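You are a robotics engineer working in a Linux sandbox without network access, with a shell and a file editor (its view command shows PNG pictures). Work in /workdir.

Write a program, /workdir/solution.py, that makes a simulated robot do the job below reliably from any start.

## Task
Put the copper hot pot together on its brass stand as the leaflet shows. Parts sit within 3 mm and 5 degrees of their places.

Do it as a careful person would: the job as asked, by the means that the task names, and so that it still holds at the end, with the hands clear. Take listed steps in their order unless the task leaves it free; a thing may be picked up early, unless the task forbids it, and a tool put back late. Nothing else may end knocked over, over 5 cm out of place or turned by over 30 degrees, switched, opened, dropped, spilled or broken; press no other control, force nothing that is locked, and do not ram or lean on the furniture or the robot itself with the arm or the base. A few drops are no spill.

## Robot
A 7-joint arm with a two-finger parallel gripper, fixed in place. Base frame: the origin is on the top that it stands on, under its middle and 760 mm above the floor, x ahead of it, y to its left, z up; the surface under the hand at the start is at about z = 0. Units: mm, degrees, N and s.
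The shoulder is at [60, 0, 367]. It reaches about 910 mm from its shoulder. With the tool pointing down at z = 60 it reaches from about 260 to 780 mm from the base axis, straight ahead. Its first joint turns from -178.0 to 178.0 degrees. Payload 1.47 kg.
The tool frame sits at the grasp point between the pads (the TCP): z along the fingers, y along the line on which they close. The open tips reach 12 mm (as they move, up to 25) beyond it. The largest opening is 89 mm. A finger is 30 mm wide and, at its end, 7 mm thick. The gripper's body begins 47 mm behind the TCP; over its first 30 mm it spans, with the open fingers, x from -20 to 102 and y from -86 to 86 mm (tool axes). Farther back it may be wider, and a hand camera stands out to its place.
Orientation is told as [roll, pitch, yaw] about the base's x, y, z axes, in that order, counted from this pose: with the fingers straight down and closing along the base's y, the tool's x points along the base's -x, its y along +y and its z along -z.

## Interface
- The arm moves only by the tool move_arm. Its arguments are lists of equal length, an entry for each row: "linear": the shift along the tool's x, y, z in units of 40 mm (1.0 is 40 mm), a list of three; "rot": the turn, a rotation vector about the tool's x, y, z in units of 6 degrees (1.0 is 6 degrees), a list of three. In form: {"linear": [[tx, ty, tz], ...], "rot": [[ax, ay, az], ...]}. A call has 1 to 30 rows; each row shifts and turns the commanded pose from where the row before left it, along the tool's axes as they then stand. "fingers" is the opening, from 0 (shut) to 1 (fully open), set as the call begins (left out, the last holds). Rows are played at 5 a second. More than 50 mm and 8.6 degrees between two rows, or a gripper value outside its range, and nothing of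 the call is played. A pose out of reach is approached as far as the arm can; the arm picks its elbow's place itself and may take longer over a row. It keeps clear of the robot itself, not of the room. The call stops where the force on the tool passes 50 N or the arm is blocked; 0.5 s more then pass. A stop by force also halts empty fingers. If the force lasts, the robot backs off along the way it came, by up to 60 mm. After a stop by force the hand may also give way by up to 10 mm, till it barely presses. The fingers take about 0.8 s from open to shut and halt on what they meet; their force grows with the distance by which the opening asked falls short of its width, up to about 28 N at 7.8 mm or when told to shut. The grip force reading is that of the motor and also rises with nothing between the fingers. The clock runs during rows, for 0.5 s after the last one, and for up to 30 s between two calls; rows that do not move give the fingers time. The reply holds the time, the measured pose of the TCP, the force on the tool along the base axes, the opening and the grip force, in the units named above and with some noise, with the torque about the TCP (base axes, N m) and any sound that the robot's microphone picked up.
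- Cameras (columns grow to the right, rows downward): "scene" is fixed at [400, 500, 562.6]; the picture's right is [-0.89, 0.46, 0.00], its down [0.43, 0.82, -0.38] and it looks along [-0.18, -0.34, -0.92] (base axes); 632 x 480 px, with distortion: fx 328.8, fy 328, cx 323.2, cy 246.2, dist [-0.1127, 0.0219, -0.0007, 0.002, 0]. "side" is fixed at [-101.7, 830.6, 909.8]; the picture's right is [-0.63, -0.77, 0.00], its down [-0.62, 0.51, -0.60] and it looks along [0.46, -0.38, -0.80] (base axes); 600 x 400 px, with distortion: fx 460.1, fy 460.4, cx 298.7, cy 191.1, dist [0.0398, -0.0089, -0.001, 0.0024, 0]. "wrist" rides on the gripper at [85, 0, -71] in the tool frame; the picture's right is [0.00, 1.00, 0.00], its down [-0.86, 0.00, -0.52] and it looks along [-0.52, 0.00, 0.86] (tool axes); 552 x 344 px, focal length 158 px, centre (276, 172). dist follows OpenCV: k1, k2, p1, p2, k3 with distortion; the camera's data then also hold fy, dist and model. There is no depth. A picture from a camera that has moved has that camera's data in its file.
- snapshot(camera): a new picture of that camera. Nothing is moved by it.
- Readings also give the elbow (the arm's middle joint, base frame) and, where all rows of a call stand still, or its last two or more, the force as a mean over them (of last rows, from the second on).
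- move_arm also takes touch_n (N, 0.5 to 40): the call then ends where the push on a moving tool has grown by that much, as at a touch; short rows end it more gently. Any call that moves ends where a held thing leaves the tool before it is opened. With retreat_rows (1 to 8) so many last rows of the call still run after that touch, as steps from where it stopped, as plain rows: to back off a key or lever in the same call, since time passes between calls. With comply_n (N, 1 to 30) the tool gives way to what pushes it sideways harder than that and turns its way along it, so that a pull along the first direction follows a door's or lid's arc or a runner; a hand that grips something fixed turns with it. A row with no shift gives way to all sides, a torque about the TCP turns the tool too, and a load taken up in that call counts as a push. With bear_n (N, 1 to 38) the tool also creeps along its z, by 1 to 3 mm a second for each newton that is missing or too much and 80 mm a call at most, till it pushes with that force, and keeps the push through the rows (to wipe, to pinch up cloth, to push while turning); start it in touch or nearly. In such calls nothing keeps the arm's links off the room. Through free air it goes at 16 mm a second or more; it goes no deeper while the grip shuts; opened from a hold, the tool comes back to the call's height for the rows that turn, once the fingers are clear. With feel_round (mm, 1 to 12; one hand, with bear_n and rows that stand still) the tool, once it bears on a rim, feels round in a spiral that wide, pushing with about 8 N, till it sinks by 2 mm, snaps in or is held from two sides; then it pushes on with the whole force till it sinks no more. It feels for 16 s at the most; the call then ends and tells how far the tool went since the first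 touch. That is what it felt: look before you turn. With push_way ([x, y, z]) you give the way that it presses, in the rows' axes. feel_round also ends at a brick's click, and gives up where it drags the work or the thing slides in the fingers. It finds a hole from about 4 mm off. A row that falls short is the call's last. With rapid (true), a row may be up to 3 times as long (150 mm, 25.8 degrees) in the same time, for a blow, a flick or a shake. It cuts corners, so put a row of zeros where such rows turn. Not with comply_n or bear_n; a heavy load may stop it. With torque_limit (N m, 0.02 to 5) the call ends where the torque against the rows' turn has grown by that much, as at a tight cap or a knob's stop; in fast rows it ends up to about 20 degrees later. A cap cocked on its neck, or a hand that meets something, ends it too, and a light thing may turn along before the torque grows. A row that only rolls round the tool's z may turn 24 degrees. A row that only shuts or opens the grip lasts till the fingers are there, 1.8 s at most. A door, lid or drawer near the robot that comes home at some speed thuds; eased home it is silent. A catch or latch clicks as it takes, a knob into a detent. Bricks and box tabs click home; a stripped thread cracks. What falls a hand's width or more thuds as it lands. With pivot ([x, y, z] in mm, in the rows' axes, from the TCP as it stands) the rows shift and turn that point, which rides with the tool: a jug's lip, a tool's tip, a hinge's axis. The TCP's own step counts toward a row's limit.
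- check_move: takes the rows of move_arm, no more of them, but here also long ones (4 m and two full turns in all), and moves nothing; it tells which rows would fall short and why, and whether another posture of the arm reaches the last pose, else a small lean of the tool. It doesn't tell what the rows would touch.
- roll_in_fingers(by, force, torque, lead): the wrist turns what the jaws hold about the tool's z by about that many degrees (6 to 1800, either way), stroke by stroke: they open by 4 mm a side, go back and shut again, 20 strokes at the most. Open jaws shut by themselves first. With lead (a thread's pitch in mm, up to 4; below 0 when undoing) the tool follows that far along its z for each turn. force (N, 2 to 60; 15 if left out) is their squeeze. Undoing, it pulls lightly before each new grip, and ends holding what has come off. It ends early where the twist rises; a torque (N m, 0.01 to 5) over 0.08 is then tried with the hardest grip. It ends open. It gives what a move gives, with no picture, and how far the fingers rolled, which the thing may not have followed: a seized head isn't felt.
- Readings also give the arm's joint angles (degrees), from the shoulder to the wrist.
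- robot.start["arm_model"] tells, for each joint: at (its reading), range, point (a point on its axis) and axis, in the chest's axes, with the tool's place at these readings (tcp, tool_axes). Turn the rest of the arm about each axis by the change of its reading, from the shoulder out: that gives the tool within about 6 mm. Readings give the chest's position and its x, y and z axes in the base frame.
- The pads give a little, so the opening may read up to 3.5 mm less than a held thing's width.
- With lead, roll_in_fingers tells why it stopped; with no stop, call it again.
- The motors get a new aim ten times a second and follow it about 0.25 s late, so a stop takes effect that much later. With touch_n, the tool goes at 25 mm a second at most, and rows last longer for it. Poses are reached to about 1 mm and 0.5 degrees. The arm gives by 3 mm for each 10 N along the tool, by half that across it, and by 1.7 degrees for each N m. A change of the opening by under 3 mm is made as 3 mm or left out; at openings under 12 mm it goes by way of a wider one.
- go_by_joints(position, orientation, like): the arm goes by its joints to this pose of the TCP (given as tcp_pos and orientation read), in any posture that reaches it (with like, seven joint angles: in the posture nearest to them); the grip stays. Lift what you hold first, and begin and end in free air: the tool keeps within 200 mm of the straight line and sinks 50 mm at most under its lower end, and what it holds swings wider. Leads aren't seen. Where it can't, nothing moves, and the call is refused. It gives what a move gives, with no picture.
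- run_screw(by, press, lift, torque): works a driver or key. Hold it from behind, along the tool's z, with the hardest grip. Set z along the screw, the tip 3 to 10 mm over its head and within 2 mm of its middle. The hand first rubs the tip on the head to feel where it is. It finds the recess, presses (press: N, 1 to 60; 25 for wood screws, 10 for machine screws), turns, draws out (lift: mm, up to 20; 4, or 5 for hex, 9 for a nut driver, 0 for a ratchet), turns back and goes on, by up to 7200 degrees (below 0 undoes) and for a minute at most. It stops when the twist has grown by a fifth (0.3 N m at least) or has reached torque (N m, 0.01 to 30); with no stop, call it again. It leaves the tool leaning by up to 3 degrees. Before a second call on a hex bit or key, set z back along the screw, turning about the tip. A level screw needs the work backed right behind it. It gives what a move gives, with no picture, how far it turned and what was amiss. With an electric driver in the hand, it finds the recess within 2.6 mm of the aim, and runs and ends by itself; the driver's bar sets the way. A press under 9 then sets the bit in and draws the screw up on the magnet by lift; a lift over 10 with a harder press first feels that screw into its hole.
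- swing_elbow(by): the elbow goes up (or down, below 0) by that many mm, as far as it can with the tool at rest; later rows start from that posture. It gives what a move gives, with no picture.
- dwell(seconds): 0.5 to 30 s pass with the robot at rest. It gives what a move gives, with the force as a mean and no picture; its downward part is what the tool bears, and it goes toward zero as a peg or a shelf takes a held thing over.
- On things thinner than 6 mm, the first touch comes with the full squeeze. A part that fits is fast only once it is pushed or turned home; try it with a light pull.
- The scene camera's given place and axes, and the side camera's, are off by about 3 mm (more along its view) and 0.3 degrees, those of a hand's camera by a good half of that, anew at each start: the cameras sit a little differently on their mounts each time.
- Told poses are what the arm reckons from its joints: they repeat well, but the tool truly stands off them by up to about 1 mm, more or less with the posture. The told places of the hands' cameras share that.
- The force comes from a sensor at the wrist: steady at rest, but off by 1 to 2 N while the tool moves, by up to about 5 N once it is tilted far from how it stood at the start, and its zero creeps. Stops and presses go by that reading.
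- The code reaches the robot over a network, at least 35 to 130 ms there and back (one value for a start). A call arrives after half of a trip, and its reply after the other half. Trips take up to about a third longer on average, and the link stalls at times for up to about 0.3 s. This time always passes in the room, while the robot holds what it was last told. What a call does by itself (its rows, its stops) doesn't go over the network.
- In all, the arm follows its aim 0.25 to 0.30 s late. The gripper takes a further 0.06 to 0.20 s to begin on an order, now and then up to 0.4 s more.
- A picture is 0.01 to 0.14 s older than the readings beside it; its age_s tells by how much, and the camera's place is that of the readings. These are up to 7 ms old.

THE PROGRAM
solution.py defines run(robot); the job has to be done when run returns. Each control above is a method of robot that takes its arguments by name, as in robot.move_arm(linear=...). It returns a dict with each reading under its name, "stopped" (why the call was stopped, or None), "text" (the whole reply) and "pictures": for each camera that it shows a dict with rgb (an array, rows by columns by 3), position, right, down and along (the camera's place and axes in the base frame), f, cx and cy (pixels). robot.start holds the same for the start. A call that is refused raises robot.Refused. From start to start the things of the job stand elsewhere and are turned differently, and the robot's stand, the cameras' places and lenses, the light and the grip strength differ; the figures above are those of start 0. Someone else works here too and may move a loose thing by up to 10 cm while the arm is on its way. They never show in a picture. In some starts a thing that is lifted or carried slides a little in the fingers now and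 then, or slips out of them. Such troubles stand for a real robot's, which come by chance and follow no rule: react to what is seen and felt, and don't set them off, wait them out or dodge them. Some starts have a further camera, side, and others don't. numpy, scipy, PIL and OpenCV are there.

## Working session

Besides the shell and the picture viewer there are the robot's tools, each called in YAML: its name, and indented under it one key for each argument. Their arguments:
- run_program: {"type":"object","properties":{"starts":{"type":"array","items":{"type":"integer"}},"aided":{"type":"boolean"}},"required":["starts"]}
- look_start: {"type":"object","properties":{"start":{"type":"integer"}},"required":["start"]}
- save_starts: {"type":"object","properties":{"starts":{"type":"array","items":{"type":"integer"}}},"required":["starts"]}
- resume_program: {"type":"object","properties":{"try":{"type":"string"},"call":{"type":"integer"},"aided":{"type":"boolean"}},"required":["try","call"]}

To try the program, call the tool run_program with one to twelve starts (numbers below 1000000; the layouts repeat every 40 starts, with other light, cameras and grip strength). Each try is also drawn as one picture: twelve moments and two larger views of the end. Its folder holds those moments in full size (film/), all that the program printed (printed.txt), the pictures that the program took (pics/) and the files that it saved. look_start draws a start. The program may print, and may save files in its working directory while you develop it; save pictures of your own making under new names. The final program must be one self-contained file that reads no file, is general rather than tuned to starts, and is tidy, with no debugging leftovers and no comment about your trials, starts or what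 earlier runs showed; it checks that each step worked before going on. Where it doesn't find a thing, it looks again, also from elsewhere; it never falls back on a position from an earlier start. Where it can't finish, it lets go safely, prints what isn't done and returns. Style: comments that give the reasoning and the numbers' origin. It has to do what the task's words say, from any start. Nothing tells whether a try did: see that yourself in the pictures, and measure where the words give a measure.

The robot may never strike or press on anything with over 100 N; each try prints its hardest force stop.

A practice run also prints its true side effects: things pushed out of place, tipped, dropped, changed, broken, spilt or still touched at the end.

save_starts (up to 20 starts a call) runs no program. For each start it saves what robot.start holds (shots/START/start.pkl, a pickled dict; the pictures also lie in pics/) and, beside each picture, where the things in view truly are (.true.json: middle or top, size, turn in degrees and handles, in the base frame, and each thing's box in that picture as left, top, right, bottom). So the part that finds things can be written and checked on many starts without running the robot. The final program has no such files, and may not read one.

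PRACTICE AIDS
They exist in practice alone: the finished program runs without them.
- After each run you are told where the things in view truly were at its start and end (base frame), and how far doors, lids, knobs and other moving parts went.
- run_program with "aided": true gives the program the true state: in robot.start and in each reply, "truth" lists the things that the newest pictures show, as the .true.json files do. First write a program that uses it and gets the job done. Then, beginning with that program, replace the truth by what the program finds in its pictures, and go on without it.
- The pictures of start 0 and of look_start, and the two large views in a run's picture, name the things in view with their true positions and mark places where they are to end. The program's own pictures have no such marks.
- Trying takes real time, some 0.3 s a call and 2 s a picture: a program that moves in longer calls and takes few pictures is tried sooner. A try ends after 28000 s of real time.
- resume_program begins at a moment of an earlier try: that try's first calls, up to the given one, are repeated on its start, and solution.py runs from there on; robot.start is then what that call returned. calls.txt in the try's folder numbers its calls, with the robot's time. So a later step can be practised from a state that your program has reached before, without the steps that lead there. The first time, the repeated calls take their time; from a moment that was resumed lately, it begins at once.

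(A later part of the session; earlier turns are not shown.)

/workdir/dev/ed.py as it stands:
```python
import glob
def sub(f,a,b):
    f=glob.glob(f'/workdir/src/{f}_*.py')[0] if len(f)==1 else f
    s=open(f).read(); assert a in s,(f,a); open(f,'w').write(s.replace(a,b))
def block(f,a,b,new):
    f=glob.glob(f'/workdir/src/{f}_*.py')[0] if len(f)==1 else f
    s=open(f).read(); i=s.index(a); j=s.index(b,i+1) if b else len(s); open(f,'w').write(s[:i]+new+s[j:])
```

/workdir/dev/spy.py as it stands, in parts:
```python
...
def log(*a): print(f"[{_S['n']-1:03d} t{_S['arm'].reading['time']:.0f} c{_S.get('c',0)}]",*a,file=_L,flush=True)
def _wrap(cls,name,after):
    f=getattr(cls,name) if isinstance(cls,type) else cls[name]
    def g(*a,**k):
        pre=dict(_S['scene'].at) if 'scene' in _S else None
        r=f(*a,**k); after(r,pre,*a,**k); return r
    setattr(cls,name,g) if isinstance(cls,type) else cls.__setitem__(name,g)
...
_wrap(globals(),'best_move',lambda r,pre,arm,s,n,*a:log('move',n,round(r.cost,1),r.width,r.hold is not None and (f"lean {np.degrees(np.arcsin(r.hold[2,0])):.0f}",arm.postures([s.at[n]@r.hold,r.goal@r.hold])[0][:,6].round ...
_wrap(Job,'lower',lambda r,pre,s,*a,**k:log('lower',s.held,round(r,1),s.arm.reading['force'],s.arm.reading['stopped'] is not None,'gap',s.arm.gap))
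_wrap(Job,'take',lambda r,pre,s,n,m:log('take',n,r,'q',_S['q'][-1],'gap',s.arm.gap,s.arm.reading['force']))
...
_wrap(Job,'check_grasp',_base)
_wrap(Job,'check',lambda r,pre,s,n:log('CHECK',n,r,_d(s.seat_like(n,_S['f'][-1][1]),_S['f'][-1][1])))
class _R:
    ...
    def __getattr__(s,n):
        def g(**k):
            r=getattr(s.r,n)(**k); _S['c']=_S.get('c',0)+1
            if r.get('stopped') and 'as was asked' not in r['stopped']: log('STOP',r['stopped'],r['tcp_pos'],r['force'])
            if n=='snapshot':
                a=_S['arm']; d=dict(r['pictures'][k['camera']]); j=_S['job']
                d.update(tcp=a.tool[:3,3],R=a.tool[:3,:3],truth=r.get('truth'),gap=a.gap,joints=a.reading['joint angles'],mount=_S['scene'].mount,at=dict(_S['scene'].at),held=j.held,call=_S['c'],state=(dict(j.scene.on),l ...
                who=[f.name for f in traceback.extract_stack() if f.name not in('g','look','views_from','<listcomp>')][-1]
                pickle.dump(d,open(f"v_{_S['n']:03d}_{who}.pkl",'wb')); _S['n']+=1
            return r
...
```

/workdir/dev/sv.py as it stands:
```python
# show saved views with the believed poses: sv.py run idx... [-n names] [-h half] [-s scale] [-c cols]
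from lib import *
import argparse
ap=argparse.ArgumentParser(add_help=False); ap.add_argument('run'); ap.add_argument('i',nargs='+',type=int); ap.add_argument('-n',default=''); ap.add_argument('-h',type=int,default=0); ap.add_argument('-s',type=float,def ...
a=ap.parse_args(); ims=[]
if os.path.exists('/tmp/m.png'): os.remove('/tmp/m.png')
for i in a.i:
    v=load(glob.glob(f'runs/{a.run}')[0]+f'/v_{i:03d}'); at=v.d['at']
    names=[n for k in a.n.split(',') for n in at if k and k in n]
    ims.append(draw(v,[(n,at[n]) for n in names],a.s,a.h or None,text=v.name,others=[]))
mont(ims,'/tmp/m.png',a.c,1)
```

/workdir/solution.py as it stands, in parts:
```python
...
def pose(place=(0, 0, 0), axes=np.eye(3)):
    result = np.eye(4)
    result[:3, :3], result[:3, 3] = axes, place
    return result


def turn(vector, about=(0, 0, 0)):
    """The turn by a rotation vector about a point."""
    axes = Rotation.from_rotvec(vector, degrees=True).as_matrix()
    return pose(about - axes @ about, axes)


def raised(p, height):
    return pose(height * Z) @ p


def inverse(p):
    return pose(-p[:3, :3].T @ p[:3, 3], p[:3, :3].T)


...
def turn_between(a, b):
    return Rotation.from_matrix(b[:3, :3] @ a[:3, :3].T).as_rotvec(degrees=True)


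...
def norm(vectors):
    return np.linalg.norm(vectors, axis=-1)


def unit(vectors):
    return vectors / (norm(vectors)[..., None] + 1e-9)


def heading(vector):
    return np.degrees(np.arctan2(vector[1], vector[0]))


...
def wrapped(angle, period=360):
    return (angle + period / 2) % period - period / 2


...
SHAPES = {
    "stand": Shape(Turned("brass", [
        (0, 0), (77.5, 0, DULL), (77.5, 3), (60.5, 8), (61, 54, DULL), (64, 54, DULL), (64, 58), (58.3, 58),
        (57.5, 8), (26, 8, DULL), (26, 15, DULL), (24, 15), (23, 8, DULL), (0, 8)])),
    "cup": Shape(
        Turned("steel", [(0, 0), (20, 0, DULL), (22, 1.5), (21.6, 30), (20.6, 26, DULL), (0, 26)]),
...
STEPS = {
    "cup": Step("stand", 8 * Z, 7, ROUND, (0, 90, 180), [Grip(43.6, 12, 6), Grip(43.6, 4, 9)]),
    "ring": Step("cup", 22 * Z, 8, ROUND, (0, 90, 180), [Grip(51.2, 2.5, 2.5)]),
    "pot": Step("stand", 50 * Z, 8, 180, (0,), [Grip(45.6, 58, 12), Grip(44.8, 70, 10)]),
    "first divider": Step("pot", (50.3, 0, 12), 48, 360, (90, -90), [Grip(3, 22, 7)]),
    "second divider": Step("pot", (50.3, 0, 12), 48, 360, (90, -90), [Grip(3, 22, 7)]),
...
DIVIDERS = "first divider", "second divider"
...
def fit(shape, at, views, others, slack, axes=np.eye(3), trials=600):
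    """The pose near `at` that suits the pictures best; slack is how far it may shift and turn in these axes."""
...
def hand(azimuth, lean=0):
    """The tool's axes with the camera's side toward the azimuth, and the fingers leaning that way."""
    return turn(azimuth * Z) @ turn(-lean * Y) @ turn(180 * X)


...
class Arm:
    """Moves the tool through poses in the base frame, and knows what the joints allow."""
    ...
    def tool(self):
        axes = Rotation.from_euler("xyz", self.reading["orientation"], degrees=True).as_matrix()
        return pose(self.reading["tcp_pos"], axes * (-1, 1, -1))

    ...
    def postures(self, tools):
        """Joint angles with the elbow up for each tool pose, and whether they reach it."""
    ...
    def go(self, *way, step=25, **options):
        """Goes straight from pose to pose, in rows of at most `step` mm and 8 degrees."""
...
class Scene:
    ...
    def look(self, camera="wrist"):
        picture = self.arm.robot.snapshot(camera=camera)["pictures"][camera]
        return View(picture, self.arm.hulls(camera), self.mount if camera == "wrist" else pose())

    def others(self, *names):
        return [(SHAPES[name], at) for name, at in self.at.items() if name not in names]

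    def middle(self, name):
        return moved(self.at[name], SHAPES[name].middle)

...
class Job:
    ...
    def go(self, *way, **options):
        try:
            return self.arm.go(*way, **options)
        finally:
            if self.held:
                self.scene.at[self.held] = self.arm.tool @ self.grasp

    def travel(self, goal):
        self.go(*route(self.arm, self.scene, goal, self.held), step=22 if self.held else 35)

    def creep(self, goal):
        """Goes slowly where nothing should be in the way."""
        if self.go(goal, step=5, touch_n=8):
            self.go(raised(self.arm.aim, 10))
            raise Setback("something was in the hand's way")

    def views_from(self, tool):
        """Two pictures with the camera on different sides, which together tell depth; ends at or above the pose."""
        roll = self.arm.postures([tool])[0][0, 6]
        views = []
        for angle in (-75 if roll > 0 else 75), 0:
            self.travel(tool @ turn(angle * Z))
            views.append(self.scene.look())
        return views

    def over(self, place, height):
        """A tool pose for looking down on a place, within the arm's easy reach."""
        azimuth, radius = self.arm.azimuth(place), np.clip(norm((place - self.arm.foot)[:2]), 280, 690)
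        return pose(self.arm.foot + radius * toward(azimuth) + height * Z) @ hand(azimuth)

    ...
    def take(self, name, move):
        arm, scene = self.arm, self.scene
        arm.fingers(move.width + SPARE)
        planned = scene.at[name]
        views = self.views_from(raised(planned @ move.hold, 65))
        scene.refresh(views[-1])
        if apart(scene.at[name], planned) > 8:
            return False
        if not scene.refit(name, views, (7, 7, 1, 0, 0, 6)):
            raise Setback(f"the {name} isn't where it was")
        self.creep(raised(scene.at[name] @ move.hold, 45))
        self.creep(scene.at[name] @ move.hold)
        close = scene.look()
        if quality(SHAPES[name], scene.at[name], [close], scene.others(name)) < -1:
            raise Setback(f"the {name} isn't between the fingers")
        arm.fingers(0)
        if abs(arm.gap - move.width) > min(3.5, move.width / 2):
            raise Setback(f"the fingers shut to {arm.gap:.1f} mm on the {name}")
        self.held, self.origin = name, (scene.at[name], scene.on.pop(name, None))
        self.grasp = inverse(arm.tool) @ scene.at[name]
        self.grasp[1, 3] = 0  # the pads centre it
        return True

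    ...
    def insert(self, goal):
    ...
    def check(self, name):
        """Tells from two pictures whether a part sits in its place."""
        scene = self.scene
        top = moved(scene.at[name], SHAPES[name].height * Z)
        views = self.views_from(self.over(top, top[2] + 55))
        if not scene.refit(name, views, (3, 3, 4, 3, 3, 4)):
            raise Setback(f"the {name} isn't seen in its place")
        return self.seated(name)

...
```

```bash
cd /workdir && python3 dev/sv.py 015_start0 32 33 35 36 37 38 53 54 -n first -h 55 -s 3.6 -c 4 && cp /tmp/m.png /tmp/m1.png && python3 dev/sv.py 015_start0 92 93 94 99 -n cap,flue -h 50 -s 4 -c 4 && python3 -c "
import cv2,numpy as np
a,b=cv2.imread('/tmp/m1.png'),cv2.imread('/tmp/m.png'); w=min(a.shape[1],b.shape[1]); cv2.imwrite('/tmp/m.png',np.r_[a[:,:w],b[:,:w]])"
```

```text
(no output)
```

View /tmp/m.png

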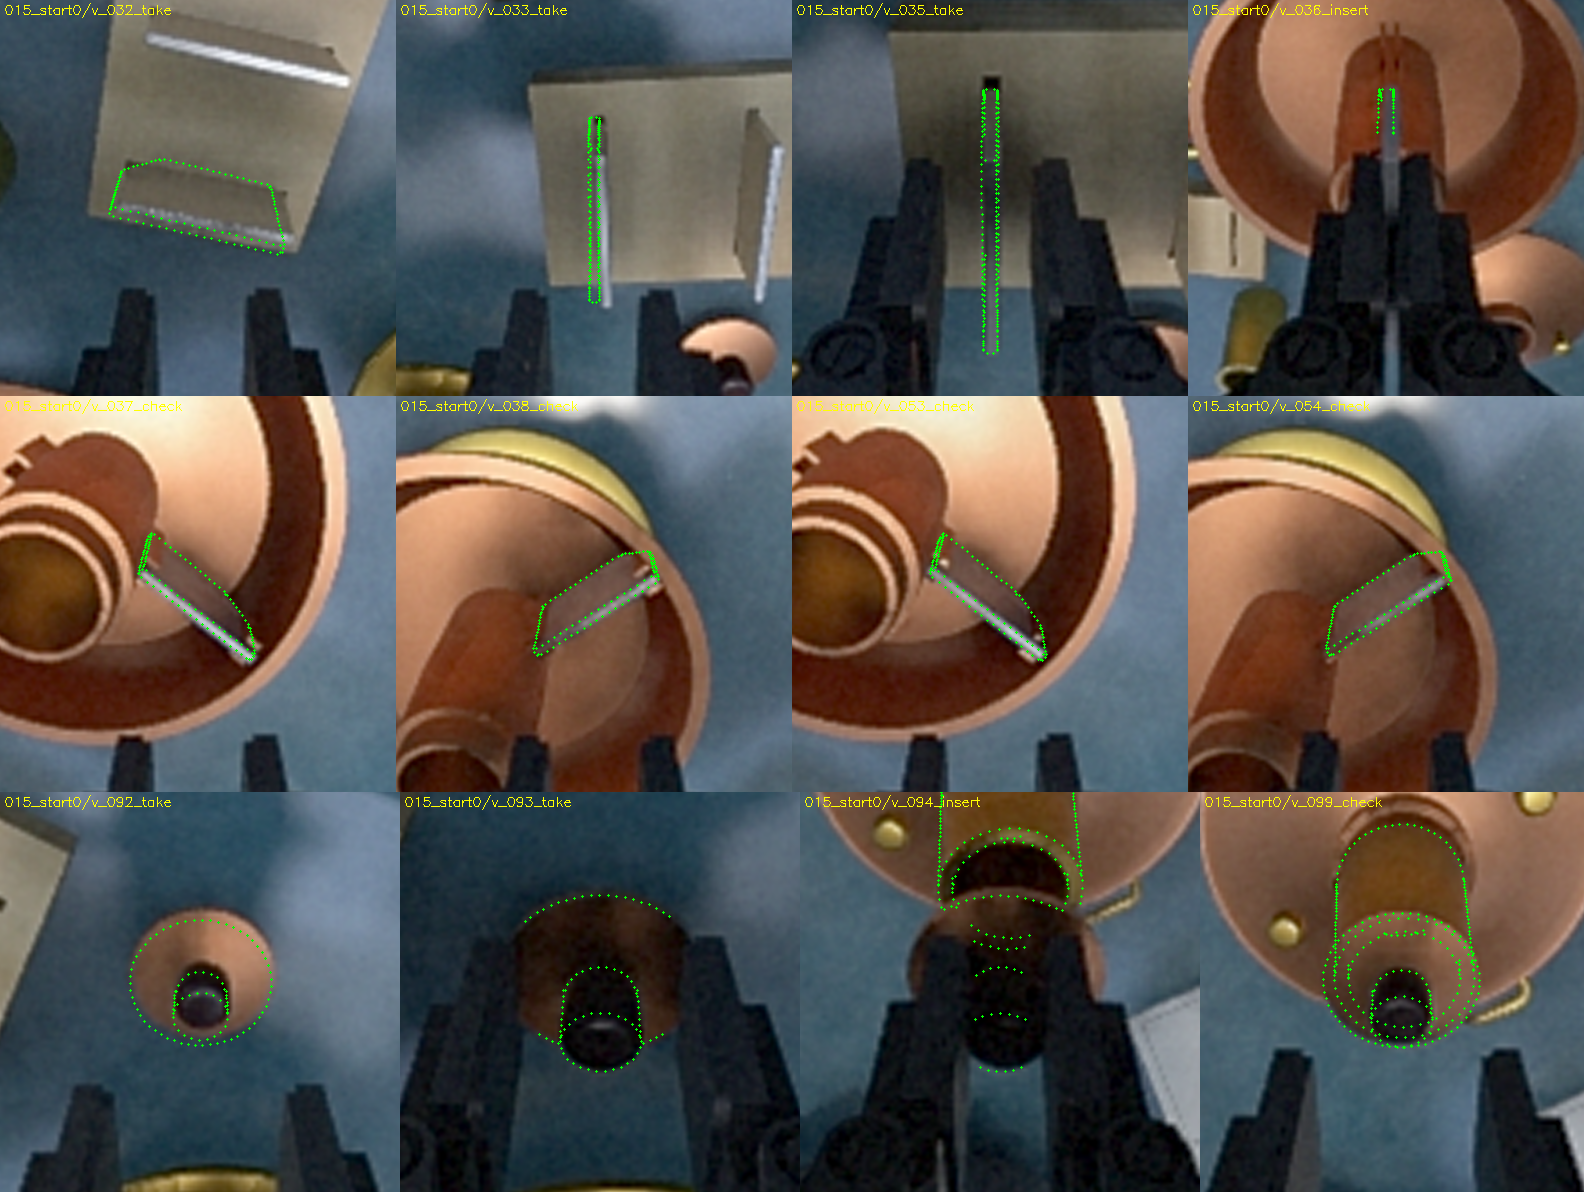

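```bash
cd /workdir && grep -E "pot|STOP" runs/015_start3/log.txt | tr -s ' ' | cut -c1-150 | (head -22; echo; tail -8); grep -E "lower|take|CHECK|mount" runs/015_start9/log.txt runs/015_start13/log.txt -h | tr -s ' ' | cut -c1-120
```

```text
[004 t19 c14] search pot 0.65 [ 691.3 -201.8 0. ] yaw 131.2 tilt 0.0
[020 t125 c62] move pot 0.0 45.6 ('lean 0', [-14.0, 9.0], '[531.2 41.2 50.1] yaw 130.6 tilt 0.0')
[022 t133 c67] refit pot True 0.81 [1.9 1.2 0.5] [0. 0. 0.4]
[023 t141 c71] take pot True q 0.74 gap 44.4 [0.5, 0.0, 0.5]
[024 t145 c73] grasp pot [0.72, 0.74, 0.72] [-0.1 -0.2 0.1] [-0. -0.1 -1.2] [-0.2 -0.2 0. ] [-0. -0.2 -1.7] [-0.2 -0.2 0.1] [-0. -0.1 -0.8]
[024 t150 c75] lower pot 4.5 [-1.6, -0.3, -3.4] True gap 44.4
[025 t151 c77] grasp pot [0.7, 0.71, 0.71] [ 0. -0.3 0.1] [ 0. 0.1 -1.1] [ 0.3 -0.3 0.2] [ 0. 0.4 -1.9] [ 0.2 -0.3 0.3] [ 0. 0.3 -1.3]
[025 t156 c79] lower pot 5.3 [-1.8, 0.1, -2.5] True gap 44.4
[026 t157 c81] grasp pot [0.69, 0.7, 0.7] [ 0.3 -0.2 -0. ] [ 0. 0.7 -1. ] [ 1. -0.2 0.2] [ 0. 1.4 -1.9] [ 0.9 -0.2 0.2] [ 0. 1.4 -1.8]
[026 t162 c83] lower pot 6.5 [0.1, -0.5, -4.7] True gap 44.4
[027 t163 c85] grasp pot [0.67, 0.71, 0.7] [ 0.7 -0.3 -0.3] [ 0. 1. -1.1] [ 2.1 -0.3 -0. ] [ 0. 2.4 -2. ] [ 2.1 -0.3 -0. ] [ 0. 2.5 -2. ]
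[027 t168 c87] lower pot 3.9 [0.3, -0.4, -4.7] True gap 44.4
[028 t169 c89] grasp pot [0.68, 0.71, 0.71] [ 0.6 -0.3 -0.2] [ 0. 0.9 -1.3] [ 2.2 -0.3 0.2] [ 0. 2.6 -1.9] [ 2.2 -0.3 0.2] [ 0. 2.6 -2. ]
[028 t174 c91] lower pot 5.2 [0.0, -0.4, -4.8] True gap 44.4
[029 t175 c93] grasp pot [0.65, 0.69, 0.69] [ 0.8 -0.2 -0.5] [-0. 0.9 -1.1] [ 3.3 -0. 0.4] [-0. 3.5 -1. ] [ 3.2 -0. 0.4] [ 0. 3.4 -0.7]
[029 t180 c95] lower pot 5.7 [-0.8, -1.5, -3.8] True gap 44.4
[029 t180 c95] SAY Setback with the pot: the pot doesn't go down into its place.
[029 t188 c98] lower pot -0.2 [-0.3, -0.5, -3.3] True gap 44.4
[031 t196 c104] search pot 0.78 [ 695.4 -200.7 -0. ] yaw -48.0 tilt 0.0
[031 t196 c104] move pot 0.0 45.6 ('lean 0', [-15.0, 9.0], '[531.2 41.2 50.1] yaw -49.4 tilt 0.0')
[033 t205 c109] refit pot True 0.81 [-0. 0.1 0.1] [ 0. 0. -0.3]
[034 t212 c113] take pot True q 0.74 gap 44.4 [0.3, 0.1, 0.3]

[082 t523 c295] grasp pot [0.68, 0.69, 0.7] [ 0. -0.6 -0.3] [-0. 0.5 -1. ] [ 0.3 -0.6 -0.4] [ 0. 0.7 -2. ] [ 0.3 -0.6 -0.5] [ 0. 0.7 -2.1]
[082 t527 c297] lower pot 7.1 [0.4, -0.7, -5.2] True gap 44.4
[083 t528 c299] grasp pot [0.7, 0.7, 0.7] [ 0.3 -0.7 -0.1] [ 0. 0.5 -1. ] [ 0.8 -0.7 0.1] [ 0. 1. -1.4] [ 0.8 -0.7 0. ] [ 0. 1. -1.]
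[083 t533 c301] lower pot 7.3 [0.1, -0.6, -5.1] True gap 44.4
[084 t534 c303] grasp pot [0.7, 0.7, 0.7] [ 0.2 -0.8 -0.3] [-0. 0.6 -1. ] [ 0.7 -0.8 -0.5] [ 0. 1.1 -1.4] [ 0.7 -0.7 -0.5] [ 0. 1.1 -0.9]
[084 t539 c305] lower pot 7.2 [0.1, -0.8, -2.8] True gap 44.4
[084 t539 c305] SAY Setback with the pot: the pot doesn't go down into its place.
[084 t550 c309] SAY Stopped: the arm fell short of its aim. Not done: pot, first divider, second divider, lid, flue, cap.
[008 t57 c24] mount [-1.6 0.6 1.1] [ 0.8 -1.1 -0.2] stand [ 455.3 -295.5 0. ] yaw 0.4 tilt 0.0
[011 t72 c33] take cup True q 0.79 gap 43.6 [0.2, 0.3, 0.3]
[012 t79 c37] lower cup 0.0 [-0.2, 0.0, 0.6] True gap 43.6
[014 t88 c43] CHECK cup True [0.9 0.1 0.8] [-1.3 -1. -0. ]
[017 t103 c52] take ring True q 0.75 gap 51.2 [0.1, -0.4, 0.6]
[018 t112 c56] lower ring -0.8 [-0.2, 0.4, 0.7] True gap 51.2
[020 t120 c62] CHECK ring True [-0.2 0.1 -0.5] [0. 1.6 0. ]
[023 t135 c71] take pot True q 0.81 gap 44.4 [-0.1, -0.9, 0.3]
[024 t144 c75] lower pot 0.2 [0.3, -0.3, -5.1] True gap 44.4
[026 t154 c81] CHECK pot True [ 0.7 -0.4 0.1] [-0. -0.3 -0.4]
[029 t167 c90] take first divider True q 0.62 gap 2.8 [-0.2, 0.1, 0.2]
[030 t186 c96] lower first divider 1.7 [-1.1, 0.1, 0.6] True gap 2.8
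[032 t197 c102] CHECK first divider False [-1.5 -1.6 -3.8] [-2.1 1.4 1. ]
[035 t210 c111] take first divider True q 0.61 gap 3.2 [-2.2, 0.0, 0.4]
[036 t217 c115] lower first divider 84.2 [-0.1, -1.0, 0.1] True gap 2.8
[037 t228 c120] lower first divider 34.8 [0.0, -3.2, 1.1] True gap 2.8
[038 t239 c125] lower first divider 35.0 [0.1, -0.3, 0.4] True gap 2.8
[039 t249 c129] lower first divider 42.3 [0.6, -2.7, -0.6] True gap 2.8
[040 t259 c134] lower first divider 34.8 [0.9, -1.1, 0.6] True gap 2.8
[041 t273 c139] lower first divider -1.8 [0.2, -0.2, 0.3] True gap 2.8
[043 t283 c145] CHECK first divider False [5.7 2.8 0.3] [-0.1 0. -0.2]
[046 t297 c154] take first divider True q 0.78 gap 2.8 [-0.2, -0.1, 0.0]
[047 t308 c159] lower first divider 38.0 [0.4, 0.7, 1.3] True gap 2.8
[048 t319 c164] lower first divider 37.0 [0.0, -2.4, 0.7] True gap 2.8
[049 t330 c169] lower first divider 36.8 [-0.8, -2.4, 0.4] True gap 2.8
[050 t339 c173] lower first divider 61.0 [1.1, -2.2, -0.1] True gap 2.8
[051 t348 c177] lower first divider 59.2 [1.4, -2.4, 0.2] True gap 2.8
[052 t357 c181] lower first divider 59.8 [0.9, -2.5, -0.7] True gap 2.8
[052 t364 c184] lower first divider 65.8 [1.2, -2.9, -0.3] True gap 2.8
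[008 t64 c24] mount [ 0.1 0.9 -1.4] [ 2.4 -1.2 -0.7] stand [529.8 40.1 -0.1] yaw 1.1 tilt 0.0
[011 t78 c33] take cup True q 0.73 gap 43.3 [-0.2, 0.0, 0.1]
[012 t86 c37] lower cup 0.2 [-0.8, 0.1, 0.3] True gap 43.3
[014 t95 c43] CHECK cup True [ 1.4 -0.4 0.8] [ 0.2 -1.6 -0. ]
[017 t110 c52] take ring True q 0.72 gap 51.5 [-0.1, 0.1, 0.3]
[022 t137 c68] take ring True q 0.62 gap 51.5 [0.0, 0.1, 0.0]
[023 t145 c72] lower ring -0.7 [-0.2, 0.0, 0.7] True gap 51.5
[025 t154 c78] CHECK ring True [-0.8 -0.7 -0.6] [-0.8 1. 0. ]
[028 t169 c87] take pot True q 0.82 gap 44.1 [0.2, -1.1, 1.0]
[029 t179 c91] lower pot 0.1 [0.5, 0.6, -2.7] True gap 44.1
[031 t188 c97] CHECK pot True [ 0.4 0.2 -0.1] [-0. -0.2 0.2]
[034 t202 c106] take first divider True q 0.54 gap 2.7 [0.0, 0.3, 0.2]
[035 t215 c111] lower first divider 40.7 [0.4, 0.6, 0.5] True gap 2.7
[036 t225 c115] lower first divider 40.8 [0.1, 0.6, 0.7] True gap 2.7
[037 t235 c119] lower first divider 40.7 [0.1, 0.4, 0.4] True gap 2.7
[038 t245 c123] lower first divider 40.8 [0.6, -0.1, 0.8] True gap 2.7
[039 t255 c127] lower first divider 40.8 [0.0, 0.2, 0.8] True gap 2.7
[040 t267 c132] lower first divider 3.1 [-0.1, 0.2, 0.5] True gap 2.7
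[040 t276 c135] lower first divider 14.9 [0.1, 0.4, 0.4] True gap 2.7
[045 t299 c150] take first divider True q 0.61 gap 2.7 [0.3, 0.0, 0.2]
[046 t312 c155] lower first divider 39.7 [-0.2, 0.3, 0.6] True gap 2.7
[047 t322 c159] lower first divider 39.1 [1.0, 1.0, -0.7] True gap 2.7
[048 t336 c164] lower first divider 1.3 [-0.2, 0.5, 0.4] True gap 2.7
[050 t346 c170] CHECK first divider False [4.8 3.1 0.4] [-0.4 -0.5 -0.6]
```

```bash
cd /workdir && python3 - <<'E'
import sys; sys.path.insert(0,'dev')
from ed import *
block('h','    def views_from','    def over','''    def views_from(self, tool):
        """Two pictures with the camera on opposite sides of the tool, so that its errors cancel."""
        roll = self.arm.postures([tool])[0][0, 6]
        views = []
        for angle in sorted(np.clip(wrapped(roll, 180), -70, 70) + (-85, 85), key=lambda angle: -abs(angle - roll)):
            self.travel(tool @ turn((angle - roll) * Z))
            views.append(self.scene.look())
        return views

''')
sub('h','np.clip(wrapped(roll, 180), -70, 70) + (-85, 85)','np.clip(wrapped(roll, 180), -70, 70) + np.array([-85, 85])')
sub('h','''        self.creep(raised(scene.at[name] @ move.hold, 45))
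''','''        self.travel(raised(scene.at[name] @ move.hold, 50))
''')
sub('h','scene.others(name)) < -1:','scene.others(name)) < 0.3:')
sub('h','(7, 7, 1, 0, 0, 6)','(7, 7, 2, 0, 0, 6)')
sub('h','''        self.grasp[1, 3] = 0  # the pads centre it
''','''        # The pads centre the part, but under load they may stand a millimetre to one side.
        self.grasp[1, 3] = 0
        scene.at[name] = fit(SHAPES[name], arm.tool @ self.grasp, [scene.look()], scene.others(name),
                             (0, 1, 0, 0, 0, 0), arm.tool[:3, :3])
        self.grasp = inverse(arm.tool) @ scene.at[name]
''')
sub('h','''        views = self.views_from(self.over(top, top[2] + 55))''','''        views = self.views_from(pose(top + 55 * Z) @ hand(heading(scene.at[name][:, 0])) if name in DIVIDERS else self.over(top, top[2] + 55))''')
sub('dev/spy.py',"_wrap(Job,'check',","""_NM={'cup':'fuel cup','ring':'flame ring','pot':'chimney pot','lid':'ring lid','flue':'flue','cap':'damper','first divider':'steel divider','second divider':'steel divider'}
def _true(s,n):
    ts=[t for t in _S['T'] or [] if _NM[n] in t['name']]
    if not ts: return ''
    t=min(ts,key=lambda t:norm(t['centre']-s.scene.middle(n))); return f"true-bel {(t['centre']-s.scene.middle(n))@s.arm.tool[:3,:3]} tilt {t['tilt']}"
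_wrap(Job,'check_grasp',lambda r,pre,s,v:log('  ',_true(s,s.held),'track',(inverse(s.arm.aim)@s.arm.tool)[:3,3]))
_wrap(Job,'take',lambda r,pre,s,n,m:r and log('  grasp',s.grasp[:3,3],_true(s,n)))
_wrap(Job,'check',""")
sub('dev/spy.py',"j=_S['job']\n","j=_S['job']; _S['T']=r.get('truth')\n")
sub('dev/spy.py',"'gap',s.arm.gap))","'gap',s.arm.gap,'off',(inverse(s.arm.tool)@(s.scene.at[s.held]-a[0]))[:2,3]))")
E
cat > dev/play.py <<'E'
_lower=Job.lower
def lower(s,goal,depth):
    r=_lower(s,goal,depth)
    if r<3 and depth:
        a=s.arm; c=raised(goal@inverse(s.grasp),max(r,0)+(2 if s.held not in DIVIDERS else 12)); out=[]
        for d in X,-X,Y,-Y:
            w=unit((c[:3,:3]@d)*(1,1,0)); s.go(c,step=2); f0=np.array(a.reading['force']); L=[]
            for k in np.arange(0.7,4.5,0.7):
                s.go(pose(w*k)@c,step=1); f=-(a.reading['force']-f0)@w; L.append(f"{(a.tool-c)[:3,3]@w:.1f}:{f:.1f}")
                if f>1.5: break
            out.append(' '.join(L[-2:]))
        log('PLAY',s.held,f0@c[:3,:3],' | '.join(out)); s.go(c,step=2); s.go(raised(goal@inverse(s.grasp),max(r,0)+.5),step=2)
    return r
Job.lower=lower
E
cat src/*.py dev/spy.py dev/play.py > solution.py
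```

```text
(no output)
```

run_program:
  starts: [0,3,13]
  aided: true

```text
start 0: the program ran to its end; ended at 442 s after 225 calls; force stops 0; side effects: none; picture: runs/016_start0/film.png
truly, at the start (base frame, mm): steel fuel cup middle [477.0, 539.0, 15.0], turned 91.0 degrees; black flame ring middle [607.0, 538.0, 10.0], turned 108.0 degrees; copper chimney pot middle [578.0, 330.0, 56.0], turned 172.0 degrees; steel divider middle [215.0, 578.0, 27.0], turned -13.0 degrees; steel divider middle [204.0, 532.0, 27.0], turned 167.0 degrees; copper ring lid middle [98.0, 348.0, 19.0], turned 64.0 degrees; brass flue middle [113.0, 535.0, 33.0], turned 174.0 degrees; damper cap middle [298.0, 560.0, 15.0], turned 4.0 degrees; brass burner stand middle [346.0, 404.0, 29.0], turned 175.0 degrees; leaflet middle [481.0, 40.0, 133.0], turned 177.0 degrees; divider rack middle [209.0, 555.0, 9.0], turned 167.0 degrees
truly, at the end (base frame, mm): steel fuel cup middle [347.0, 405.0, 23.0], turned 100.0 degrees; black flame ring middle [347.0, 405.0, 40.0], turned 119.0 degrees; copper chimney pot middle [346.0, 405.0, 106.0], turned 173.0 degrees; steel divider middle [396.0, 399.0, 83.0], turned -8.0 degrees; steel divider middle [204.0, 533.0, 27.0], turned 166.0 degrees; copper ring lid middle [98.0, 348.0, 19.0], turned 64.0 degrees; brass flue middle [113.0, 535.0, 33.0], turned 174.0 degrees; damper cap middle [298.0, 560.0, 15.0], turned 4.0 degrees; brass burner stand middle [346.0, 404.0, 29.0], turned 175.0 degrees; divider rack middle [209.0, 556.0, 9.0], turned 166.0 degrees; leaflet middle [481.0, 40.0, 133.0], turned 177.0 degrees
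The cap has moved by 11 mm.
The rack has moved by 6 mm.
The cap has moved by 7 mm.
Setback with the first divider: the hand can't get at the first divider.
Setback with the first divider: the first divider isn't between the fingers.
Setback with the first divider: the hand can't get at the first divider.
Setback with the first divider: the hand can't get at the first divider.
Stopped: the first divider isn't in its place after 8 tries. Not done: first divider, second divider, lid, flue, cap.

start 3: the program ran to its end; ended at 838 s after 397 calls; force stops 0; side effects: none; picture: runs/016_start3/film.png
truly, at the start (base frame, mm): steel fuel cup middle [674.0, 105.0, 15.0], turned -19.0 degrees; black flame ring middle [627.0, -57.0, 10.0], turned 65.0 degrees; copper chimney pot middle [692.0, -201.0, 56.0], turned 131.0 degrees; steel divider middle [515.0, 232.0, 27.0], turned -29.0 degrees; steel divider middle [492.0, 190.0, 27.0], turned 151.0 degrees; copper ring lid middle [260.0, 167.0, 19.0], turned -45.0 degrees; brass flue middle [404.0, 288.0, 33.0], turned 118.0 degrees; damper cap middle [617.0, 149.0, 15.0], turned -137.0 degrees; brass burner stand middle [530.0, 41.0, 29.0], turned 130.0 degrees; leaflet middle [372.0, -281.0, 133.0], turned 123.0 degrees; divider rack middle [504.0, 211.0, 9.0], turned 151.0 degrees
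truly, at the end (base frame, mm): steel fuel cup middle [531.0, 41.0, 23.0], turned -24.0 degrees; black flame ring middle [531.0, 41.0, 40.0], turned 96.0 degrees; copper chimney pot middle [529.0, 42.0, 106.0], turned 127.0 degrees; steel divider middle [527.0, 244.0, 30.0], turned -45.0 degrees; steel divider middle [559.0, 2.0, 83.0], turned -54.0 degrees; copper ring lid middle [260.0, 167.0, 19.0], turned -45.0 degrees; brass flue middle [404.0, 288.0, 33.0], turned 118.0 degrees; damper cap middle [617.0, 149.0, 15.0], turned -137.0 degrees; divider rack middle [510.0, 225.0, 9.0], turned 137.0 degrees; brass burner stand middle [530.0, 41.0, 29.0], turned 130.0 degrees
The pot has moved by 74 mm.
The pot has slid by 7 mm in the fingers.
The second divider has slid by 6 mm in the fingers.
Setback with the second divider: the second divider doesn't go down into its place.
The rack has moved by 10 mm.
Setback with the second divider: the arm fell short of its aim.
Setback with the second divider: the arm fell short of its aim.
Setback with the second divider: the arm fell short of its aim.
Setback with the second divider: the arm fell short of its aim.
Setback with the second divider: the arm fell short of its aim.
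The rack has moved by 8 mm.
Setback with the second divider: the arm fell short of its aim.
Stopped: the second divider isn't in its place after 8 tries. Not done: second divider, lid, flue, cap.

start 13: the program ran to its end; ended at 454 s after 227 calls; force stops 0; side effects: none; picture: runs/016_start13/film.png
truly, at the start (base frame, mm): steel fuel cup middle [623.0, 187.0, 15.0], turned -171.0 degrees; black flame ring middle [676.0, 100.0, 10.0], turned -47.0 degrees; copper chimney pot middle [766.0, -123.0, 56.0], turned 135.0 degrees; steel divider middle [554.0, 237.0, 27.0], turned -50.0 degrees; steel divider middle [517.0, 206.0, 27.0], turned 130.0 degrees; copper ring lid middle [239.0, 140.0, 19.0], turned 105.0 degrees; brass flue middle [477.0, 299.0, 33.0], turned 5.0 degrees; damper cap middle [413.0, 208.0, 15.0], turned 112.0 degrees; brass burner stand middle [530.0, 41.0, 29.0], turned 130.0 degrees; divider rack middle [535.0, 222.0, 9.0], turned 130.0 degrees; leaflet middle [366.0, -320.0, 133.0], turned 125.0 degrees
truly, at the end (base frame, mm): steel fuel cup middle [531.0, 42.0, 23.0], turned -161.0 degrees; black flame ring middle [531.0, 42.0, 40.0], turned -53.0 degrees; copper chimney pot middle [529.0, 42.0, 106.0], turned 128.0 degrees; steel divider middle [534.0, 226.0, 20.0], turned -52.0 degrees; steel divider middle [518.0, 207.0, 27.0], turned 129.0 degrees; copper ring lid middle [239.0, 140.0, 19.0], turned 105.0 degrees; brass flue middle [477.0, 299.0, 33.0], turned 5.0 degrees; damper cap middle [413.0, 208.0, 15.0], turned 112.0 degrees; divider rack middle [537.0, 223.0, 9.0], turned 130.0 degrees; brass burner stand middle [530.0, 41.0, 29.0], turned 130.0 degrees
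The first divider has slid by 5 mm in the fingers.
Setback with the first divider: the first divider doesn't go down into its place.
Setback with the first divider: the hand can't get at the first divider.
Setback with the first divider: the hand can't get at the first divider.
Setback with the first divider: the hand can't get at the first divider.
Setback with the first divider: the hand can't get at the first divider.
Setback with the first divider: the hand can't get at the first divider.
Setback with the first divider: the hand can't get at the first divider.
Setback with the first divider: the hand can't get at the first divider.
Stopped: the first divider isn't in its place after 8 tries. Not done: first divider, second divider, lid, flue, cap.
```

```bash
cd /workdir && grep -h -E "lower|PLAY|CHECK|mount|  grasp" runs/016*/log.txt | tr -s ' ' | cut -d' ' -f1,4- | cut -c1-130 | sed 's/True gap [0-9.]* //' | head -150
```

```text
[008 mount [ 0.1 0.3 -0.8] [ 2.2 -1.5 -0.9] stand [346.3 403. -0.1] yaw -1.5 tilt 0.0
[012 grasp [-0.4 0.4 36. ] true-bel [ 1.2 -0.2 -0.9] tilt 0
[014 lower cup -0.1 [-0.2, -0.3, 0.7] off [ 0.4 -0.6]
[014 PLAY cup [-1.3 -1.1 1.2] 0.6:-0.1 1.0:2.1 | 0.4:1.0 1.0:2.5 | 0.3:1.3 0.3:1.7 | 0.8:1.2 1.4:3.0
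[016 CHECK cup True [0.9 0.6 0.1] [ 0.8 -0.7 0. ]
[020 grasp [-14.6 1.3 28.4] true-bel [ 2.7 -0.5 0.2] tilt 2
[021 lower ring 0.6 [-0.5, -0.4, 0.2] off [-0.4 -0.3]
[021 PLAY ring [-1.1 0.4 -0. ] -0.2:-0.1 0.3:1.7 | 3.0:1.3 3.9:1.5 | 0.9:1.4 1.8:1.6 | 1.9:1.1 2.0:1.9
[023 CHECK ring True [ 0.1 -0.5 0.3] [-1.2 0.5 -0. ]
[027 grasp [ 2.5 0.9 82.6] true-bel [ 0.5 -0.8 -0.1] tilt 0
[029 lower pot 0.1 [-0.2, -0.2, -5.3] off [ 0.5 -0.7]
[029 PLAY pot [0. 0.2 5.4] 1.5:0.5 2.2:2.1 | -0.2:1.1 0.3:2.0 | 0.8:1.2 0.8:1.5 | 0.9:0.2 1.3:2.4
[031 CHECK pot True [ 0.2 0.8 -0.1] [-0.1 -0. -0.8]
[036 grasp [-1.7 0.9 47.2] true-bel [-0.3 -0.9 -1.1] tilt 0
[037 lower first divider 24.5 [0.1, -1.3, -0.7] off [-0.2 0.3]
[038 lower first divider -0.2 [-0.4, -0.7, 0.3] off [0. 0.3]
[038 PLAY first divider [0.6 0. 0.6] 0.3:0.0 1.0:2.0 | 1.2:0.7 1.6:2.1 | 0.2:1.7 | -0.1:3.1
[040 CHECK first divider False [ 3.9 -1.8 -4.1] [ 0.8 0.3 -1.1]
[049 CHECK first divider False [ 4.6 -1.4 -0.1] [-0.6 -2. -1.7]
[053 CHECK first divider False [ 3.6 -1.6 -0.6] [-0.3 0.7 -2.4]
[057 CHECK first divider False [ 4.3 -1.1 -0. ] [-0.4 -1.3 -1.1]
[008 mount [ 0.2 1. -1.2] [ 2.5 -1.4 -0.9] stand [529.7 40.1 -0.1] yaw 1.1 tilt 0.0
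[012 grasp [-0.2 0.7 35.7] true-bel [ 0.9 -1.5 -0.3] tilt 0
[013 lower cup 0.2 [0.0, -0.1, 0.3] off [ 0.5 -0.6]
[013 PLAY cup [0.1 0.2 0.6] 0.5:0.6 1.0:1.5 | 0.6:1.5 | -0.1:0.2 0.6:2.2 | 0.8:1.3 1.0:2.4
[015 CHECK cup True [0.5 0.1 0.8] [ 0.1 -1.4 -0. ]
[019 grasp [-0.7 0.7 25.2] true-bel [ 1.2 -0.2 0.2] tilt 0
[020 lower ring -0.7 [-0.3, -0.1, 0.8] off [ 0.5 -0.4]
[020 PLAY ring [0. 0.3 0.3] 0.4:0.4 0.8:2.0 | 2.7:0.6 3.0:1.7 | 1.9:1.2 2.6:2.0 | 2.0:1.4 2.2:2.0
[022 CHECK ring True [0.3 0.4 0.1] [-0.3 0.7 0. ]
[026 grasp [-16.2 1. 83.4] true-bel [ 0.6 -1.1 0.4] tilt 0
[027 lower pot 0.4 [-0.7, -0.5, -1.4] off [ 0.5 -0.8]
[027 PLAY pot [-1.1 0.2 4.8] 3.1:0.9 3.3:2.7 | 2.7:1.3 2.9:1.7 | 1.0:1.4 1.2:2.1 | 1.2:1.4 1.4:2.3
[029 CHECK pot True [-0.2 0.8 -0.1] [-0.1 -0.1 -0.8]
[033 grasp [-0.4 1.3 47. ] true-bel [-0.5 -1.4 -0.9] tilt 0
[034 lower first divider 3.7 [-0.2, -0.2, 0.4] off [-2.8 0. ]
[035 lower first divider 3.7 [0.6, -2.8, 1.2] off [-3. 0.5]
[036 lower first divider 41.7 [0.3, 0.1, 0.7] off [-5. -1.]
[037 lower first divider 91.9 [0.0, 0.5, 0.5] off [-5.1 -0.8]
[038 lower first divider 91.7 [-0.3, 0.4, 0.5] off [-6.1 -0.7]
[039 lower first divider 91.5 [0.7, -0.6, 0.1] off [-5.6 -0.2]
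[039 lower first divider 16.0 [0.0, 0.1, 0.7] off [-6. -2.8]
[008 mount [-0.6 -1.1 -0.1] [ 3. -1.2 -0.5] stand [531.2 41.4 0.1] yaw 1.6 tilt 0.0
[012 grasp [-0.1 -0. 36.1] true-bel [-0.7 -0.1 -0.3] tilt 0
[013 lower cup 0.1 [-0.3, -0.1, 0.6] off [ 0.4 -0.2]
[013 PLAY cup [-0.1 0.3 0.5] 0.9:1.2 1.0:2.3 | 0.5:1.3 0.6:2.2 | 0.7:0.3 0.9:2.5 | 0.7:1.3 0.7:1.9
[015 CHECK cup True [ 0.9 -0.1 0.5] [-1. -1.7 -0. ]
[019 grasp [ 0.4 -0.4 25.3] true-bel [-0.3 0.4 0.3] tilt 0
[020 lower ring -0.5 [0.0, -0.3, -0.2] off [ 0.2 -0. ]
[020 PLAY ring [-0.3 0.6 0. ] 0.9:1.8 | 2.1:1.1 2.7:1.9 | 1.9:1.5 2.5:2.2 | 2.3:0.1 2.7:1.5
[022 CHECK ring True [-0.3 -0.7 0.1] [-1.1 1.2 0. ]
[029 grasp [ 0.9 -0.5 83.7] true-bel [-0.7 0.6 0.4] tilt 0
[030 lower pot 0.2 [-0.3, -0.4, -4.9] off [ 0.9 -0.7]
[030 PLAY pot [-0.1 0.4 4.9] 1.2:1.0 1.8:1.5 | 0.0:0.8 0.6:1.8 | 1.2:1.0 1.4:2.4 | 0.9:1.0 1.0:1.5
[032 CHECK pot True [ 0.5 0.8 -0. ] [ 0. -0.1 -1.7]
[036 grasp [ 1.7 0.5 47.1] true-bel [ 0.4 -0.4 -0.8] tilt 0
[037 lower first divider 37.4 [-0.5, -0.2, 0.5] off [-0. -0.9]
[038 lower first divider 37.3 [-0.6, -0.4, 1.0] off [-0.7 -0.9]
[039 lower first divider 28.6 [-1.2, -0.5, -0.8] off [-1.8 1. ]
[040 lower first divider 7.8 [-0.1, -1.7, -0.7] off [-1.1 1.4]
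[041 lower first divider -0.7 [-0.3, -0.2, 0.3] off [-1.8 1.2]
[041 PLAY first divider [0.1 0.3 0.4] -0.7:1.5 0.7:2.1 | 3.0:0.1 3.2:1.6 | 1.1:0.0 2.2:1.5 | -0.7:1.9
[043 CHECK first divider True [ 0.1 -2.5 -0.2] [-2.7 -1.9 0.2]
[047 grasp [-0.1 -0.1 47.7] true-bel [-0.7 0.4 -0.7] tilt 0
[048 lower second divider 36.7 [1.2, -1.6, 0.5] off [1.3 0.6]
[049 lower second divider 34.8 [0.4, -0.9, 0.0] off [-0. 0.4]
[050 lower second divider 35.3 [1.3, -2.9, 0.7] off [-1.8 1.1]
[051 lower second divider 5.2 [-0.2, -1.8, 0.9] off [0.7 0.9]
[052 lower second divider 34.1 [0.0, -1.2, -0.6] off [-1.1 -0.3]
[053 lower second divider 4.8 [2.5, 0.7, 0.4] off [-1. 1.8]
[053 lower second divider 5.3 [0.2, -0.4, 0.4] off [ 5.4 -3. ]
[062 grasp [-4.9 -0.4 46.8] true-bel [-0.6 1.3 -0.7] tilt 0
[063 lower second divider 23.3 [1.6, 0.3, -1.3] off [ 1.3 -0. ]
[064 lower second divider 15.7 [3.1, 0.2, 0.0] off [ 2.9 -0.4]
[065 lower second divider 34.4 [0.9, -0.2, 0.4] off [ 5.3 -2. ]
[066 lower second divider 37.4 [1.5, -0.2, 0.1] off [ 5.7 -2.2]
[067 lower second divider 11.6 [0.3, -0.8, -0.3] off [-0.9 -1.8]
[073 grasp [ 0.8 0.5 47.4] true-bel [-0.4 0.3 -0.9] tilt 1
[073 lower second divider 17.4 [0.4, -0.8, 0.7] off [-1.4 -2.2]
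[079 grasp [ 1.7 0.7 46.6] true-bel [-0.1 -0.5 -1.3] tilt 1
[079 lower second divider 15.8 [0.3, -0.8, 0.8] off [-0.8 -2.7]
[085 grasp [ 1.9 0.2 46.7] true-bel [-0.5 0. -1. ] tilt 1
[085 lower second divider 12.2 [0.4, -1.3, 0.8] off [-1.7 -2.2]
[091 grasp [ 2.2 0.6 47. ] true-bel [-0.2 -0.3 -0.8] tilt 0
[091 lower second divider 12.1 [0.3, -0.9, 0.9] off [-2. -2.5]
[098 grasp [ 2.6 0.1 46.2] true-bel [-0.8 0.4 -0.3] tilt 18
[098 lower second divider 10.2 [0.1, -0.4, 0.7] off [-5.1 -1.2]
```

```bash
cd /workdir && cat > dev/e8.py <<'E'
_play=Arm.play
def play(s,poses,**k):
    a=s.aim; r=_play(s,poses,**k); d=inverse(s.aim)@s.tool
    log('P',len(poses),k,'T' if r else '','moved',(s.aim-a)[:3,3].round(),round(turn_between(a,s.aim)[2]),'err',(s.tool-s.aim)[:3,3],turn_between(s.aim,s.tool)*10); return r
Arm.play=play
for n in ('lid','flue','cap','second divider'): STEPS.pop(n)
TRIES=2
E
cat src/*.py dev/spy.py dev/e8.py > solution.py
```

```text
(no output)
```

run_program:
  starts: [13]
  aided: true

```text
start 13: the program ran to its end; ended at 341 s after 152 calls; force stops 0; side effects: none; picture: runs/017_start13/film.png
truly, at the start (base frame, mm): steel fuel cup middle [623.0, 187.0, 15.0], turned -171.0 degrees; black flame ring middle [676.0, 100.0, 10.0], turned -47.0 degrees; copper chimney pot middle [766.0, -123.0, 56.0], turned 135.0 degrees; steel divider middle [554.0, 237.0, 27.0], turned -50.0 degrees; steel divider middle [517.0, 206.0, 27.0], turned 130.0 degrees; copper ring lid middle [239.0, 140.0, 19.0], turned 105.0 degrees; brass flue middle [477.0, 299.0, 33.0], turned 5.0 degrees; damper cap middle [413.0, 208.0, 15.0], turned 112.0 degrees; brass burner stand middle [530.0, 41.0, 29.0], turned 130.0 degrees; divider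 rack middle [535.0, 222.0, 9.0], turned 130.0 degrees; leaflet middle [366.0, -320.0, 133.0], turned 125.0 degrees
truly, at the end (base frame, mm): steel fuel cup middle [531.0, 41.0, 23.0], turned -162.0 degrees; black flame ring middle [531.0, 42.0, 40.0], turned -68.0 degrees; copper chimney pot middle [529.0, 42.0, 106.0], turned 128.0 degrees; steel divider middle [540.0, 226.0, 20.0], turned -51.0 degrees; steel divider middle [517.0, 207.0, 27.0], turned 129.0 degrees; copper ring lid middle [239.0, 140.0, 19.0], turned 105.0 degrees; brass flue middle [477.0, 299.0, 33.0], turned 5.0 degrees; damper cap middle [413.0, 208.0, 15.0], turned 112.0 degrees
The cup has slid by 2 mm in the fingers.
Setback with the first divider: the first divider doesn't go down into its place.
Setback with the first divider: the first divider is nowhere to be seen.
Stopped: the first divider isn't in its place after 2 tries. Not done: first divider.
```

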